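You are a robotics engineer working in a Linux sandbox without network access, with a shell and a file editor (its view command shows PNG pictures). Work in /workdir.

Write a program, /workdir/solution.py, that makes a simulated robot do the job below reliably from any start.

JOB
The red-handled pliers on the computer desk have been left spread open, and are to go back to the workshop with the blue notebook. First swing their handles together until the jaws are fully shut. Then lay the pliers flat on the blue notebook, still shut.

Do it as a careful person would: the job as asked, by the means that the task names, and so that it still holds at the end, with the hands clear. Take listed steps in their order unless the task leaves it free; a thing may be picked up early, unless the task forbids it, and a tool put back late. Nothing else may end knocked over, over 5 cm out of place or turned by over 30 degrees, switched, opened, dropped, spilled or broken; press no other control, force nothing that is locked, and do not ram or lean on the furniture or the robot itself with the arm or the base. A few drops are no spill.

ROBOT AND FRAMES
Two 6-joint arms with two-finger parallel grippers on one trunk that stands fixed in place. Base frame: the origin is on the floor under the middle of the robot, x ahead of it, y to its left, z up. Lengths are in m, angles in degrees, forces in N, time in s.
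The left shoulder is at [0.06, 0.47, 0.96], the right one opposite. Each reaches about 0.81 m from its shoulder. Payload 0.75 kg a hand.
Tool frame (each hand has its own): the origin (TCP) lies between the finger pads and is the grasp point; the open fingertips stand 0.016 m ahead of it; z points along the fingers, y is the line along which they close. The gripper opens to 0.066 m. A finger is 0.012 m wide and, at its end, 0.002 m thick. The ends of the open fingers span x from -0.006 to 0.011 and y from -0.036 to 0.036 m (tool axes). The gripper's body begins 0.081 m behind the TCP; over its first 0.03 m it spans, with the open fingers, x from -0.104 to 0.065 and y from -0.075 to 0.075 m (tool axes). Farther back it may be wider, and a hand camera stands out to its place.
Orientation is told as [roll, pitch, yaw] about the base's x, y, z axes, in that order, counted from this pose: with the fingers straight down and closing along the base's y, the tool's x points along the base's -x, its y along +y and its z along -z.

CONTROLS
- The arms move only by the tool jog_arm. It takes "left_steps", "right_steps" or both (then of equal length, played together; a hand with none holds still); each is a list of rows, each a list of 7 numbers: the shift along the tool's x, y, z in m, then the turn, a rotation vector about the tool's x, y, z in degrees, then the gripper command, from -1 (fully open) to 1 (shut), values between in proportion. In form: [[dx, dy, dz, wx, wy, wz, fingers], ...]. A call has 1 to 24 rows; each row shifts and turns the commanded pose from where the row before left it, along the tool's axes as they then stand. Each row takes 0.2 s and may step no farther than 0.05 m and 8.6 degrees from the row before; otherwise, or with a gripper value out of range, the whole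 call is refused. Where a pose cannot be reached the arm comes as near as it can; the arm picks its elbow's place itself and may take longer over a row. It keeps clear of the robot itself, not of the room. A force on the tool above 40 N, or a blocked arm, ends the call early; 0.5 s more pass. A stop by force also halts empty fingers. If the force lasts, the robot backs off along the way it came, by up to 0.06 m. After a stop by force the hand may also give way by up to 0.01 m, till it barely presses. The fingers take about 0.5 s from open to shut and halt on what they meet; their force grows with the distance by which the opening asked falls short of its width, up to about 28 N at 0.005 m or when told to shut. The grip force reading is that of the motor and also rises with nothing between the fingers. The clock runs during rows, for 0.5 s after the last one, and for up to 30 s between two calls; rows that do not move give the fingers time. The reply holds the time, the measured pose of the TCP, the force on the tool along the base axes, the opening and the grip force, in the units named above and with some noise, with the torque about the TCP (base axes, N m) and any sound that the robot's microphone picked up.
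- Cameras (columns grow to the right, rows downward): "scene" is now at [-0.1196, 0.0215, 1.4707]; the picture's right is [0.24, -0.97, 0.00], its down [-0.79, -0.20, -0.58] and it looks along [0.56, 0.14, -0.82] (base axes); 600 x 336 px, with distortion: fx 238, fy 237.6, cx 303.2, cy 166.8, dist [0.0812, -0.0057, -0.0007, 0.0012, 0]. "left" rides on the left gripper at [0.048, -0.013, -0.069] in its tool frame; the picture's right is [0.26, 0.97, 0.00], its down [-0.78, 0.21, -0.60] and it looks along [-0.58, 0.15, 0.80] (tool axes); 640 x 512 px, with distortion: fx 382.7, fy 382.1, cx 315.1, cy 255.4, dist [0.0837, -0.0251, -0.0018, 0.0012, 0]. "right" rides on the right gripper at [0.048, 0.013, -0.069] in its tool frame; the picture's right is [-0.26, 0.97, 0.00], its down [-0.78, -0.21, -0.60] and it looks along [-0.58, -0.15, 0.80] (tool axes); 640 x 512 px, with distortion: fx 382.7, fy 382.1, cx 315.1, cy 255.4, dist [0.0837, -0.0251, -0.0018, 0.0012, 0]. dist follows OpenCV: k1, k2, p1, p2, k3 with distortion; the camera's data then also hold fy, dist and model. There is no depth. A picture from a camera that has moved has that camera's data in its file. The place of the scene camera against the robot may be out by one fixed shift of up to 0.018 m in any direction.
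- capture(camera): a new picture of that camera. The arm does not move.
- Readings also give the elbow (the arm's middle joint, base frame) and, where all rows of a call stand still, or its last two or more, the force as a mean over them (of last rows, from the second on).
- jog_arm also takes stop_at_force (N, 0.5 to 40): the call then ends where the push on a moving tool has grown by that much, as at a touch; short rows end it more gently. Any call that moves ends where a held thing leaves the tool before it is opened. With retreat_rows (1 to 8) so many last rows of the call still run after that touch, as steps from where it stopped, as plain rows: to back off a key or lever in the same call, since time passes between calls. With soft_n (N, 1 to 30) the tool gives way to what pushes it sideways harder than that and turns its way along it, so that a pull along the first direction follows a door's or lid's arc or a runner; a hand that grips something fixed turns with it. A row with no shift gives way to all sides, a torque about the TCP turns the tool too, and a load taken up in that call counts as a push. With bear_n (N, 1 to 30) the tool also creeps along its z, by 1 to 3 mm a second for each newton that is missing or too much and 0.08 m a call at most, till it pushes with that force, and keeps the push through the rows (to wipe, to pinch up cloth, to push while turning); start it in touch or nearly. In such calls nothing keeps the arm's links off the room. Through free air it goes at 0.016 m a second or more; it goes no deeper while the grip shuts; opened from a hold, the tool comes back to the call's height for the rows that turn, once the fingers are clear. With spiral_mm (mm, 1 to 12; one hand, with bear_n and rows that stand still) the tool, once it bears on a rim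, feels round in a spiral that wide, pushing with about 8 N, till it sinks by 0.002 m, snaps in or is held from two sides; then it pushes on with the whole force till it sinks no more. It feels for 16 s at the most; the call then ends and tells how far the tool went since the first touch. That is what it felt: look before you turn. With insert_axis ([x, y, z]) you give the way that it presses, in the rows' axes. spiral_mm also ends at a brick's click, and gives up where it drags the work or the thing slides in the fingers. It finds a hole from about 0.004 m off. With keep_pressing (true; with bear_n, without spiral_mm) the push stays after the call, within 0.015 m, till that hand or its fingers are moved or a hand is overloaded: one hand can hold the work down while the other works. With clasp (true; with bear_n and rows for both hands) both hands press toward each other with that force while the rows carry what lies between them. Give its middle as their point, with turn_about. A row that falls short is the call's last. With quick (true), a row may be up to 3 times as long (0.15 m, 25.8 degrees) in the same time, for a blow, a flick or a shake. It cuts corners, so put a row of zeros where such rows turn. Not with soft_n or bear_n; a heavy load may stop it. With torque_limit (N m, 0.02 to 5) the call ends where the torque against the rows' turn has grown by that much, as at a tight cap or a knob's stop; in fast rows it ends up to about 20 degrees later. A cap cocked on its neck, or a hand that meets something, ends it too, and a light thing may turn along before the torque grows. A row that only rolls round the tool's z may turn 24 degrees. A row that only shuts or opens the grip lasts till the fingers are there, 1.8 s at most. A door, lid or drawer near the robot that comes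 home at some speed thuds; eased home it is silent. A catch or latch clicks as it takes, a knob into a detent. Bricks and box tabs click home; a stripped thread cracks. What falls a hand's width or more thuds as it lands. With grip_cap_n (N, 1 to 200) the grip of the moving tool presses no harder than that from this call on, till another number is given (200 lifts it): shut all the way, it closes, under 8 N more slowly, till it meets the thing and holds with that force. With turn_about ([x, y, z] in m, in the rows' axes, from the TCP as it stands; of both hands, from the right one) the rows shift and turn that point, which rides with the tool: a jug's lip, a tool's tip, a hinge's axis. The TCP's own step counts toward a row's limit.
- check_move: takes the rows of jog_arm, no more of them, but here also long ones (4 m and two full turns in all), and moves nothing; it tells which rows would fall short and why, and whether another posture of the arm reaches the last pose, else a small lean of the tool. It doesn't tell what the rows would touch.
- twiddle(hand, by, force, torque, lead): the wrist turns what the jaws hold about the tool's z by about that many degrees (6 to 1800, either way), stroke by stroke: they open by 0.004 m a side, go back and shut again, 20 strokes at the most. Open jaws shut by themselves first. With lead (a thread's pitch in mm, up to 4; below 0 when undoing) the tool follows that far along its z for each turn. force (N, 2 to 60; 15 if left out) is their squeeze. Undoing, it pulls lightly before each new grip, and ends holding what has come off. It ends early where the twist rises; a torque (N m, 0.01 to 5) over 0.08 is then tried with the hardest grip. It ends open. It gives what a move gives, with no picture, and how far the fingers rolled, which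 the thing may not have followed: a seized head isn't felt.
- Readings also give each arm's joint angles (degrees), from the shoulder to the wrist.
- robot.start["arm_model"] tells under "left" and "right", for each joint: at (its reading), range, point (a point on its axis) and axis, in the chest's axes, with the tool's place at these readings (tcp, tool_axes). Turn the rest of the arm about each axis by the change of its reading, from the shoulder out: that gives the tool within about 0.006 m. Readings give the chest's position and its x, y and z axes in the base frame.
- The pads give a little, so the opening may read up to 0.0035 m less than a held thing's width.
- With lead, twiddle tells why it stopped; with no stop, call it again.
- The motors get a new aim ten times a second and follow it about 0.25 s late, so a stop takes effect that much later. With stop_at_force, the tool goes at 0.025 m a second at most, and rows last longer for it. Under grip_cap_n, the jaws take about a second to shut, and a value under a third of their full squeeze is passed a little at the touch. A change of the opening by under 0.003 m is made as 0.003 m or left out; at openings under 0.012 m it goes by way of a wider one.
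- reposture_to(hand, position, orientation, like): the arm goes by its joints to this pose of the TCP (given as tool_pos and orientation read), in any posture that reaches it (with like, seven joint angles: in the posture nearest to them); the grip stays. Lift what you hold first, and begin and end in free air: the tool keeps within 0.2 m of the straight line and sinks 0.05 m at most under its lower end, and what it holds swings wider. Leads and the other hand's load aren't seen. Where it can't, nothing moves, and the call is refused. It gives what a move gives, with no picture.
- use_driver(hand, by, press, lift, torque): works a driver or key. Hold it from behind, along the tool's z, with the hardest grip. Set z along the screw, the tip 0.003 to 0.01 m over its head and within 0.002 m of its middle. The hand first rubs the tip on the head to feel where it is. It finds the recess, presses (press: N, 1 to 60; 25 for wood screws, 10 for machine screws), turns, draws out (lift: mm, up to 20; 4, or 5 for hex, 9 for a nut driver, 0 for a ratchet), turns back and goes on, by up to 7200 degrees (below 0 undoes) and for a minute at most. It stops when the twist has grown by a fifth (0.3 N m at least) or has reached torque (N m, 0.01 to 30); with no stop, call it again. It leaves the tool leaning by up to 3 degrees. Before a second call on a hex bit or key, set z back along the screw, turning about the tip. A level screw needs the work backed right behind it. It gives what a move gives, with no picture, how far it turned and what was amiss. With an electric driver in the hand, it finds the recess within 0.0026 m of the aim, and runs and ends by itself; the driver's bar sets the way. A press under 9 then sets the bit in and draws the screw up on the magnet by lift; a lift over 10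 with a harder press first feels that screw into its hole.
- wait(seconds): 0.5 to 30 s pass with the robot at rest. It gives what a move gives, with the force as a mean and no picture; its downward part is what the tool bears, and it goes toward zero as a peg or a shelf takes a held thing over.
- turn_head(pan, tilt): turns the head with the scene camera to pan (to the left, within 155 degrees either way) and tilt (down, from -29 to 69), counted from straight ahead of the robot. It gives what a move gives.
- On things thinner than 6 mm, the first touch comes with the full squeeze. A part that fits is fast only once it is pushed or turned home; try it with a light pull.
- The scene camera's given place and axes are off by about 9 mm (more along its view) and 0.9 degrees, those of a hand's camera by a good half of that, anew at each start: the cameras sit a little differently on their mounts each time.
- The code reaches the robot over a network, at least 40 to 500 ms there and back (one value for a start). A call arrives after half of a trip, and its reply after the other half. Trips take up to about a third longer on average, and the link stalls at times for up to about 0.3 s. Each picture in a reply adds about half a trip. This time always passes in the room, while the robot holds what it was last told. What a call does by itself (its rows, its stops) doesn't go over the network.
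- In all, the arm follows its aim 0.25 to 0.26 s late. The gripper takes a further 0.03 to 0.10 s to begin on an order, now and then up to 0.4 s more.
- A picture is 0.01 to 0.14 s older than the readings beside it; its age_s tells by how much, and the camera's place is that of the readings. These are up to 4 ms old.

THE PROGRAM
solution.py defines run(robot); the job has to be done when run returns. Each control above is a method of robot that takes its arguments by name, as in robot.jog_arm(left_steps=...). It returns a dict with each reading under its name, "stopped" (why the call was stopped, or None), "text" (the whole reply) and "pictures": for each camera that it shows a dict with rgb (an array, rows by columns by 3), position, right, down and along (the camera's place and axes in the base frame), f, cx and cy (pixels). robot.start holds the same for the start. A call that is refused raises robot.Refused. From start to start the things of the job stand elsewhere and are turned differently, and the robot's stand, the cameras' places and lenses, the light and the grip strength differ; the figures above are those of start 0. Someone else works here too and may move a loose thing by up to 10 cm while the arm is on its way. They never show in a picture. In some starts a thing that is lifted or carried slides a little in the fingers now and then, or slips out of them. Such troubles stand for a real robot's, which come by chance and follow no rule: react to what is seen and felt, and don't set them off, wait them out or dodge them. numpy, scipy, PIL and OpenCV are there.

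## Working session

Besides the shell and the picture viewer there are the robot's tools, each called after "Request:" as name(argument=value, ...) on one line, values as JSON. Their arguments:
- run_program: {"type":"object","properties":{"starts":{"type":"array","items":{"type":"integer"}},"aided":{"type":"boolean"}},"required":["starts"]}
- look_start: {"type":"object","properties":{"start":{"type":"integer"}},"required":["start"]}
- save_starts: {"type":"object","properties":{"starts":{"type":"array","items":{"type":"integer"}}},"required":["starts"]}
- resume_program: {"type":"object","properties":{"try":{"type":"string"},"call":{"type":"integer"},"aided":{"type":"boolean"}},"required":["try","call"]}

Start 0 reads:
time: 0.0
left_tool_pos: [0.3483, 0.0643, 1.0195]
left_orientation: [0.7, 0.5, 0.0]
left_contact_force: [1.0, -0.3, 0.2]
left_moment: [-0.01, -0.02, -0.02]
left_opening: 0.066
left_grasp_force: 0.0
left_joint angles: [54.6, 30.2, 0.0, 54.1, 0.0, 96.6, 54.5]
left_elbow: [0.177, 0.305, 1.189]
right_tool_pos: [0.434, -0.3655, 1.0533]
right_orientation: [-0.1, 0.5, 0.1]
right_contact_force: [-1.0, 0.3, -0.1]
right_moment: [0.04, 0.07, 0.04]
right_opening: 0.066
right_grasp_force: 0.0
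right_joint angles: [15.6, 5.9, 0.0, 83.9, 0.0, 90.6, 15.5]
right_elbow: [0.147, -0.4462, 1.252]
chest position: [-0.0, 0.0002, 0.9599]
chest axes: [[1.0, 0.0, 0.0], [0.0, 1.0, 0.0], [0.0, 0.0, 1.0]]
head pan, tilt: [13.8, 54.8]
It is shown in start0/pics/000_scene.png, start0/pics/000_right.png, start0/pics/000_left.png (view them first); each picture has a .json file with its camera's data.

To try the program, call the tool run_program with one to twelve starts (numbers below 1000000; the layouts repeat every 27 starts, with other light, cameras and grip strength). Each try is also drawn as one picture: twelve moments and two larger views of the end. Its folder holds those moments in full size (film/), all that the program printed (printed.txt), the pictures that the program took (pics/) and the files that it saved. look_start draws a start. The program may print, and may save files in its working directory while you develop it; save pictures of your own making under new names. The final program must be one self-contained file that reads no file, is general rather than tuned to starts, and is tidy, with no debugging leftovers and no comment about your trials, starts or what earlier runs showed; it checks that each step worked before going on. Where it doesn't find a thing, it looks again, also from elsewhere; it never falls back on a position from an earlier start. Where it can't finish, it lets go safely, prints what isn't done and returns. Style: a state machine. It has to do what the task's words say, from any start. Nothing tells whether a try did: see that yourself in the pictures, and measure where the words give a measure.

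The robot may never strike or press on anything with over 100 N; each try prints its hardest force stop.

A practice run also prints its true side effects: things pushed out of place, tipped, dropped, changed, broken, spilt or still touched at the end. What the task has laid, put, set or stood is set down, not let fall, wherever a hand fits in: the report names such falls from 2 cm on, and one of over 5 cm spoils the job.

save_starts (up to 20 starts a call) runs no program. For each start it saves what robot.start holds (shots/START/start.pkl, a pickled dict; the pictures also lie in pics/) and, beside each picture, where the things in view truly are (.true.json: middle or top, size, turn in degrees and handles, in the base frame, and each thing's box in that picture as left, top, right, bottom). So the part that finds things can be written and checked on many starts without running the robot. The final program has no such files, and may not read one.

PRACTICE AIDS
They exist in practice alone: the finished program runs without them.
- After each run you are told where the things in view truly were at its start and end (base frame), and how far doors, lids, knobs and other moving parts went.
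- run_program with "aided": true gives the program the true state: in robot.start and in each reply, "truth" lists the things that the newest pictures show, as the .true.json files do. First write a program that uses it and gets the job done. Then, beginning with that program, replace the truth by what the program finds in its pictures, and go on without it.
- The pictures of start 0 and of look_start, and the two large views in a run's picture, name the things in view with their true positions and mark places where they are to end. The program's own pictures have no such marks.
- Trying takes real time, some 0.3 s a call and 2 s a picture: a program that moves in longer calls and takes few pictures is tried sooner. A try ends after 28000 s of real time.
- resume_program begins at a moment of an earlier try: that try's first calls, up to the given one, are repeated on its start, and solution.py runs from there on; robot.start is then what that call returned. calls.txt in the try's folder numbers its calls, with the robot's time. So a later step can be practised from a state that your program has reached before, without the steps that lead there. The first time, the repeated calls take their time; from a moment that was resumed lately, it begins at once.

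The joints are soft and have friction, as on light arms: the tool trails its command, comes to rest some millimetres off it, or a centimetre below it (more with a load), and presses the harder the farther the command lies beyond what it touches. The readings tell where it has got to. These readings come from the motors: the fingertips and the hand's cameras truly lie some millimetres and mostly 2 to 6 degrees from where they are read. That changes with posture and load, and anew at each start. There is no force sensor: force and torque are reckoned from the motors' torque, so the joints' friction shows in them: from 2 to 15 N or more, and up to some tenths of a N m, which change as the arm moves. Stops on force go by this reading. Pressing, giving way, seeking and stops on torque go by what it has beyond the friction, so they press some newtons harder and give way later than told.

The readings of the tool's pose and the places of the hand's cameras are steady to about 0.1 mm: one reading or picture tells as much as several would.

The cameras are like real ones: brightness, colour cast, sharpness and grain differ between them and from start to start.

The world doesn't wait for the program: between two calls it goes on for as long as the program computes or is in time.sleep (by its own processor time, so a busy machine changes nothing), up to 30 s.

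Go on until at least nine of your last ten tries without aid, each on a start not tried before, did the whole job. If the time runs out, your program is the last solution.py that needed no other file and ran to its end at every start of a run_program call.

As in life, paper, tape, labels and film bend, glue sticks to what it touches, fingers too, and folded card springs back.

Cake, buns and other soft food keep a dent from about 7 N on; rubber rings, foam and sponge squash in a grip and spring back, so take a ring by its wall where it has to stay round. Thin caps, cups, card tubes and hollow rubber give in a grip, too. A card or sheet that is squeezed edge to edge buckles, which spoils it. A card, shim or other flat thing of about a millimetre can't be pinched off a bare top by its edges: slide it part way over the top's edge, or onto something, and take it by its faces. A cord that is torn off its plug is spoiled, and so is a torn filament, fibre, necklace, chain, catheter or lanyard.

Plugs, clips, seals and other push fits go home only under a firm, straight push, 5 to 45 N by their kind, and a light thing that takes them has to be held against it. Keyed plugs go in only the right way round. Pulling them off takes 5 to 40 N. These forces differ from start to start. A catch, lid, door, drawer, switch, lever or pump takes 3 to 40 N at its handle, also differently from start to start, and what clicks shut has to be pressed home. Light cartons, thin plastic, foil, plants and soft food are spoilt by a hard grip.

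```bash
cd /workdir; ls -laR . | head -50; cat start0/pics/*.json; nproc; python3 -c "import cv2, numpy, scipy; print(cv2.__version__, numpy.__version__, scipy.__version__)"
```

```text
.:
total 16
drwxr-xr-x  4 agent agent 4096 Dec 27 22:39 .
drwxr-xr-x 22 root  root  4096 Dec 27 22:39 ..
drwxr-xr-x  2 agent agent 4096 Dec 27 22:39 pics
drwxr-xr-x  3 agent agent 4096 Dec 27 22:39 start0

./pics:
total 8
drwxr-xr-x 2 agent agent 4096 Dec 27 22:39 .
drwxr-xr-x 4 agent agent 4096 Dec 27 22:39 ..

./start0:
total 12
drwxr-xr-x 3 agent agent 4096 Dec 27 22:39 .
drwxr-xr-x 4 agent agent 4096 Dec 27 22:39 ..
drwxr-xr-x 2 agent agent 4096 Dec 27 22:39 pics

./start0/pics:
total 1120
drwxr-xr-x 2 agent agent   4096 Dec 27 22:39 .
drwxr-xr-x 3 agent agent   4096 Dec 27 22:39 ..
-rw-r--r-- 1 agent agent    273 Jan  1  1970 000_left.json
-rw-r--r-- 1 agent agent 428036 Jan  1  1970 000_left.png
-rw-r--r-- 1 agent agent    279 Jan  1  1970 000_right.json
-rw-r--r-- 1 agent agent 390595 Jan  1  1970 000_right.png
-rw-r--r-- 1 agent agent    277 Jan  1  1970 000_scene.json
-rw-r--r-- 1 agent agent 300592 Jan  1  1970 000_scene.png
{"position": [0.3007, 0.0503, 1.09], "right": [-0.2561, 0.9665, 0.0144], "down": [0.7807, 0.1981, 0.5926], "along": [0.57, 0.1629, -0.8054], "f": 382.7, "cx": 315.1, "cy": 255.4, "fy": 382.1, "dist": [0.0837, -0.0251, -0.0018, 0.0012, 0], "model": "radial", "age_s": 0.103}{"position": [0.3864, -0.3529, 1.1223], "right": [0.254, 0.9672, -0.0028], "down": [0.7809, -0.2034, 0.5907], "along": [0.5707, -0.1523, -0.8069], "f": 382.7, "cx": 315.1, "cy": 255.4, "fy": 382.1, "dist": [0.0837, -0.0251, -0.0018, 0.0012, 0], "model": "radial", "age_s": 0.111}{"position": [-0.1196, 0.0215, 1.4707], "right": [0.2392, -0.971, 0.0], "down": [-0.7935, -0.1954, -0.5763], "along":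 [0.5596, 0.1378, -0.8172], "f": 238.0, "cx": 303.2, "cy": 166.8, "fy": 237.6, "dist": [0.0812, -0.0057, -0.0007, 0.0012, 0], "model": "radial", "age_s": 0.114}2
4.12.0 2.3.5 1.16.1
```

View /workdir/start0/pics/000_scene.png

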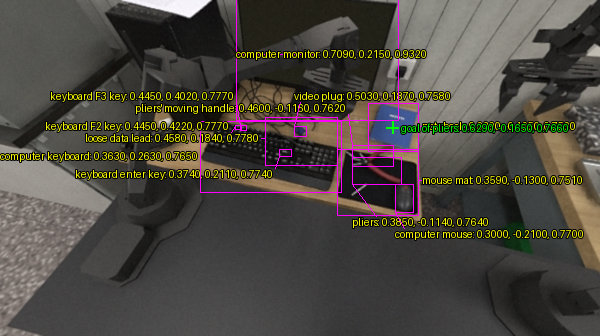

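View /workdir/start0/pics/000_right.png

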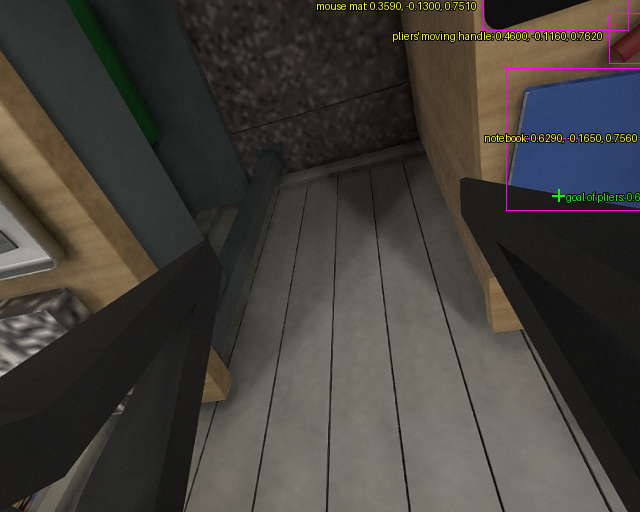

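View /workdir/start0/pics/000_left.png

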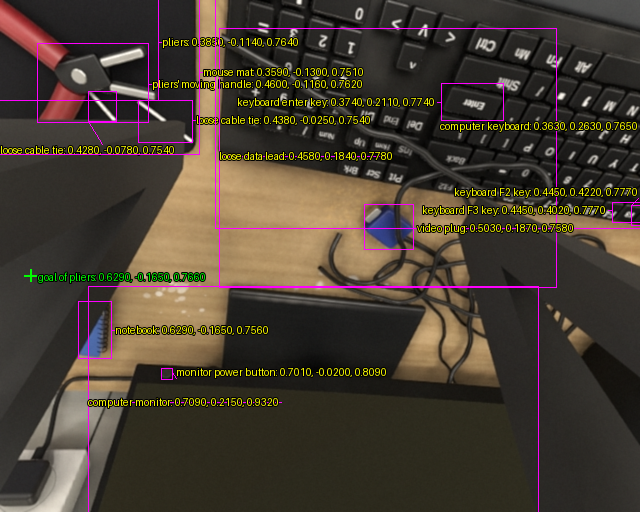

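Request:
save_starts(starts=[0,1,2,3,4,5,6,7,8,9,10,11,12,13,14,15,16,17,18,19])

```text
shots/0: start.pkl, pics/000_scene.true.json, pics/000_right.true.json, pics/000_left.true.json
shots/1: start.pkl, pics/000_scene.true.json, pics/000_right.true.json, pics/000_left.true.json
shots/2: start.pkl, pics/000_scene.true.json, pics/000_right.true.json, pics/000_left.true.json
shots/3: start.pkl, pics/000_scene.true.json, pics/000_right.true.json, pics/000_left.true.json
shots/4: start.pkl, pics/000_scene.true.json, pics/000_right.true.json, pics/000_left.true.json
shots/5: start.pkl, pics/000_scene.true.json, pics/000_right.true.json, pics/000_left.true.json
shots/6: start.pkl, pics/000_scene.true.json, pics/000_right.true.json, pics/000_left.true.json
shots/7: start.pkl, pics/000_scene.true.json, pics/000_right.true.json, pics/000_left.true.json
shots/8: start.pkl, pics/000_scene.true.json, pics/000_right.true.json, pics/000_left.true.json
shots/9: start.pkl, pics/000_scene.true.json, pics/000_right.true.json, pics/000_left.true.json
shots/10: start.pkl, pics/000_scene.true.json, pics/000_right.true.json, pics/000_left.true.json
shots/11: start.pkl, pics/000_scene.true.json, pics/000_right.true.json, pics/000_left.true.json
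shots/12: start.pkl, pics/000_scene.true.json, pics/000_right.true.json, pics/000_left.true.json
shots/13: start.pkl, pics/000_scene.true.json, pics/000_right.true.json, pics/000_left.true.json
shots/14: start.pkl, pics/000_scene.true.json, pics/000_right.true.json, pics/000_left.true.json
shots/15: start.pkl, pics/000_scene.true.json, pics/000_right.true.json, pics/000_left.true.json
shots/16: start.pkl, pics/000_scene.true.json, pics/000_right.true.json, pics/000_left.true.json
shots/17: start.pkl, pics/000_scene.true.json, pics/000_right.true.json, pics/000_left.true.json
shots/18: start.pkl, pics/000_scene.true.json, pics/000_right.true.json, pics/000_left.true.json
shots/19: start.pkl, pics/000_scene.true.json, pics/000_right.true.json, pics/000_left.true.json
```

Request:
save_starts(starts=[20,21,22,23,24,25,26])

```text
shots/20: start.pkl, pics/000_scene.true.json, pics/000_right.true.json, pics/000_left.true.json
shots/21: start.pkl, pics/000_scene.true.json, pics/000_right.true.json, pics/000_left.true.json
shots/22: start.pkl, pics/000_scene.true.json, pics/000_right.true.json, pics/000_left.true.json
shots/23: start.pkl, pics/000_scene.true.json, pics/000_right.true.json, pics/000_left.true.json
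shots/24: start.pkl, pics/000_scene.true.json, pics/000_right.true.json, pics/000_left.true.json
shots/25: start.pkl, pics/000_scene.true.json, pics/000_right.true.json, pics/000_left.true.json
shots/26: start.pkl, pics/000_scene.true.json, pics/000_right.true.json, pics/000_left.true.json
```

```bash
cd /workdir; ls shots/0 shots/0/pics; cat shots/0/pics/000_scene.true.json; echo; python3 -c "
import pickle
d=pickle.load(open('shots/0/start.pkl','rb'))
for k,v in d.items():
    if k=='pictures':
        for c,p in v.items(): print(c,{a:(b if a!='rgb' else b.shape) for a,b in p.items()})
    else: print(k,':',v)
"
```

```text
shots/0:
pics
start.pkl

shots/0/pics:
000_left.json
000_left.png
000_left.true.json
000_right.json
000_right.png
000_right.true.json
000_scene.json
000_scene.png
000_scene.true.json
{"time_s": 0.0, "things": [{"name": "pliers' moving handle", "centre": [0.46, -0.116, 0.762], "moves": "turns", "axis": [0.02, -0.03, 1.0], "pivot": [0.41, -0.078, 0.764], "now": 24.9, "shut_open": [0.0, 25.0], "box": [352, 145, 393, 166]}, {"name": "pliers", "centre": [0.385, -0.114, 0.764], "size": [0.171, 0.073, 0.024], "yaw": 90.0, "tilt": 2, "foot_top_z": [0.748, 0.779], "box": [352, 157, 401, 184]}, {"name": "notebook", "centre": [0.629, -0.165, 0.756], "size": [0.155, 0.21, 0.013], "yaw": -98.0, "tilt": 0, "foot_top_z": [0.75, 0.763], "box": [368, 103, 418, 151]}, {"name": "keyboard enter key", "centre": [0.374, 0.211, 0.774], "handles": [[0.374, 0.211, 0.778]], "moves": "slides", "axis": [0.0, 0.0, -1.0], "now": -0.0, "shut_open": [0.0, 0.003], "box": [279, 149, 291, 156]}, {"name": "loose data lead", "centre": [0.458, 0.184, 0.778], "corners": [[0.42, 0.298, 0.786], [0.364, 0.019, 0.781], [0.561, 0.144, 0.766], [0.58, 0.198, 0.758]], "top_z": 0.802, "box": [265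, 117, 337, 165]}, {"name": "loose cable tie", "centre": [0.438, -0.025, 0.754], "corners": [[0.45, -0.005, 0.754], [0.425, -0.045, 0.754], [0.425, -0.045, 0.754], [0.45, -0.005, 0.754]], "top_z": 0.754}, {"name": "loose cable tie", "centre": [0.428, -0.078, 0.754], "corners": [[0.455, -0.055, 0.754], [0.4, -0.1, 0.754], [0.4, -0.1, 0.754], [0.455, -0.055, 0.754]], "top_z": 0.754}, {"name": "computer keyboard", "centre": [0.363, 0.263, 0.765], "size": [0.486, 0.186, 0.031], "yaw": -92.0, "tilt": 0, "foot_top_z": [0.75, 0.781], "box": [200, 121, 341, 192]}, {"name": "video plug", "centre": [0.503, 0.187, 0.758], "size": [0.034, 0.048, 0.016], "yaw": -30.0, "tilt": 0, "foot_top_z": [0.75, 0.766], "box": [294, 126, 306, 136]}, {"name": "mouse mat", "centre": [0.359, -0.13, 0.751], "size": [0.21, 0.256, 0.003], "yaw": 0.0, "tilt": 0, "foot_top_z": [0.75, 0.753], "box": [337, 149, 418, 215]}, {"name": "computer mouse", "centre": [0.3, -0.21, 0.77], "size": [0.102, 0.054, 0.035], "yaw": 0.0, "tilt": 0, "foot_top_z": [0.753, 0.788], "box": [395, 184, 413, 212]}, {"name": "monitor power button", "centre": [0.701, -0.02, 0.809], "handles": [[0.699, -0.02, 0.809]], "moves": "slides", "axis": [0.98, 0.0, -0.21], "now": -0.0, "shut_open": [0.0, 0.003]}, {"name": "keyboard F3 key", "centre": [0.445, 0.402, 0.777], "handles": [[0.445, 0.402, 0.781]], "moves": "slides", "axis": [0.0, 0.0, -1.0], "now": -0.0, "shut_open": [0.0, 0.003], "box": [240, 125, 246, 130]}, {"name": "computer monitor", "centre": [0.709, 0.215, 0.932], "size": [0.54, 0.193, 0.365], "yaw": -90.0, "tilt": 0, "foot_top_z": [0.75, 1.115], "box": [236, -6, 398, 120]}, {"name": "keyboard F2 key", "centre": [0.445, 0.422, 0.777], "handles": [[0.445, 0.422, 0.781]], "moves": "slides", "axis": [0.0, 0.0, -1.0], "now": -0.0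, "shut_open": [0.0, 0.003], "box": [235, 125, 241, 129]}]}
stopped : None
text : time: 0.0
left_tool_pos: [0.3483, 0.0643, 1.0195]
left_orientation: [0.7, 0.5, 0.0]
left_contact_force: [1.0, -0.3, 0.2]
left_moment: [-0.01, -0.02, -0.02]
left_opening: 0.066
left_grasp_force: 0.0
left_joint angles: [54.6, 30.2, 0.0, 54.1, 0.0, 96.6, 54.5]
left_elbow: [0.177, 0.305, 1.189]
right_tool_pos: [0.434, -0.3655, 1.0533]
right_orientation: [-0.1, 0.5, 0.1]
right_contact_force: [-1.0, 0.3, -0.1]
right_moment: [0.04, 0.07, 0.04]
right_opening: 0.066
right_grasp_force: 0.0
right_joint angles: [15.6, 5.9, 0.0, 83.9, 0.0, 90.6, 15.5]
right_elbow: [0.147, -0.4462, 1.252]
chest position: [-0.0, 0.0002, 0.9599]
chest axes: [[1.0, 0.0, 0.0], [0.0, 1.0, 0.0], [0.0, 0.0, 1.0]]
head pan, tilt: [13.8, 54.8]
time : 0.0
left_tool_pos : [0.3483, 0.0643, 1.0195]
left_orientation : [0.7, 0.5, 0.0]
left_contact_force : [1.0, -0.3, 0.2]
left_moment : [-0.01, -0.02, -0.02]
left_opening : 0.066
left_grasp_force : 0.0
left_joint angles : [54.6, 30.2, 0.0, 54.1, 0.0, 96.6, 54.5]
left_elbow : [0.177, 0.305, 1.189]
right_tool_pos : [0.434, -0.3655, 1.0533]
right_orientation : [-0.1, 0.5, 0.1]
right_contact_force : [-1.0, 0.3, -0.1]
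right_moment : [0.04, 0.07, 0.04]
right_opening : 0.066
right_grasp_force : 0.0
right_joint angles : [15.6, 5.9, 0.0, 83.9, 0.0, 90.6, 15.5]
right_elbow : [0.147, -0.4462, 1.252]
chest position : [-0.0, 0.0002, 0.9599]
chest axes : [[1.0, 0.0, 0.0], [0.0, 1.0, 0.0], [0.0, 0.0, 1.0]]
head pan, tilt : [13.8, 54.8]
scene {'position': array([-0.1196,  0.0215,  1.4707]), 'right': array([ 0.2392, -0.971 ,  0.    ]), 'down': array([-0.7935, -0.1954, -0.5763]), 'along': array([ 0.5596,  0.1378, -0.8172]), 'f': 238.0, 'cx': 303.2, 'cy': 166.8, 'fy': 237.6, 'dist': array([ 0.0812, -0.0057, -0.0007,  0.0012,  0.    ]), 'model': 'radial', 'age_s': 0.114, 'rgb': (336, 600, 3)}
right {'position': array([ 0.3864, -0.3529,  1.1223]), 'right': array([ 0.254 ,  0.9672, -0.0028]), 'down': array([ 0.7809, -0.2034,  0.5907]), 'along': array([ 0.5707, -0.1523, -0.8069]), 'f': 382.7, 'cx': 315.1, 'cy': 255.4, 'fy': 382.1, 'dist': array([ 0.0837, -0.0251, -0.0018,  0.0012,  0.    ]), 'model': 'radial', 'age_s': 0.111, 'rgb': (512, 640, 3)}
left {'position': array([0.3007, 0.0503, 1.09  ]), 'right': array([-0.2561,  0.9665,  0.0144]), 'down': array([0.7807, 0.1981, 0.5926]), 'along': array([ 0.57  ,  0.1629, -0.8054]), 'f': 382.7, 'cx': 315.1, 'cy': 255.4, 'fy': 382.1, 'dist': array([ 0.0837, -0.0251, -0.0018,  0.0012,  0.    ]), 'model': 'radial', 'age_s': 0.103, 'rgb': (512, 640, 3)}
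arm_model : {'left': {'at': [54.6, 30.17, 0.0, 54.11, 0.03, 96.58, 54.55], 'range': [[-175.0, 175.0], [-104.0, 70.0], [0.0, 0.0], [2.0, 178.0], [-175.0, 175.0], [-105.0, 126.0], [-175.0, 175.0]], 'point': [[0.06, 0.47, -0.048], [0.06, 0.47, 0.0], [0.06, 0.47, 0.0], [0.1772, 0.3051, 0.2294], [0.2925, 0.1429, 0.2494], [0.3501, 0.0618, 0.2593], [0.3492, 0.0631, 0.1546]], 'axis': [[0.0, 0.0, -1.0], [0.8151, 0.5793, 0.0], [0.0, 0.0, 0.0], [0.8151, 0.5793, 0.0], [-0.5764, 0.811, -0.0996], [0.8151, 0.5793, -0.0005], [0.0091, -0.0119, 0.9999]], 'slides': [False, False, False, False, False, False, False], 'tcp': [0.3484, 0.0642, 0.0596], 'tool_axes': [[-1.0, 0.0001, 0.0083], [0.0002, 0.9999, 0.0119], [-0.0083, 0.0119, -0.9999]]}, 'right': {'at': [15.58, 5.93, 0.0, 83.95, 0.04, 90.63, 15.45], 'range': [[-175.0, 175.0], [-104.0, 70.0], [0.0, 0.0], [2.0, 178.0], [-175.0, 175.0], [-105.0, 126.0], [-175.0, 175.0]], 'point': [[0.06, -0.47, -0.0481], [0.06, -0.47, 0.0], [0.06, -0.47, 0.0], [0.1469, -0.4458, 0.2922], [0.3396, -0.392, 0.2927], [0.4359, -0.3652, 0.2929], [0.435, -0.3653, 0.1882]], 'axis': [[0.0, 0.0, 1.0], [-0.2687, 0.9632, 0.0], [0.0, 0.0, 0.0], [-0.2687, 0.9632, 0.0], [0.9632, 0.2687, 0.0022], [-0.2687, 0.9632, 0.0008], [-0.0088, -0.0016, -1.0]], 'slides': [False, False, False, False, False, False, False], 'tcp': [0.4342, -0.3655, 0.0932], 'tool_axes': [[-1.0, -0.0015, 0.008], [-0.0016, 1.0, -0.0016], [-0.008, -0.0016, -1.0]]}}
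```

```bash
cd /workdir; mkdir -p work; python3 -c "
import pickle, numpy as np, cv2
ims=[]
for s in range(27):
    d=pickle.load(open(f'shots/{s}/start.pkl','rb'))
    im=d['pictures']['scene']['rgb'][:,:,::-1].copy()
    cv2.putText(im,str(s),(5,20),0,0.7,(0,255,255),2)
    ims.append(im)
for k in range(3):
    rows=[np.hstack(ims[k*9+i*3:k*9+i*3+3]) for i in range(3)]
    cv2.imwrite(f'work/scene_{k}.png',np.vstack(rows))
"
```

```text
(no output)
```

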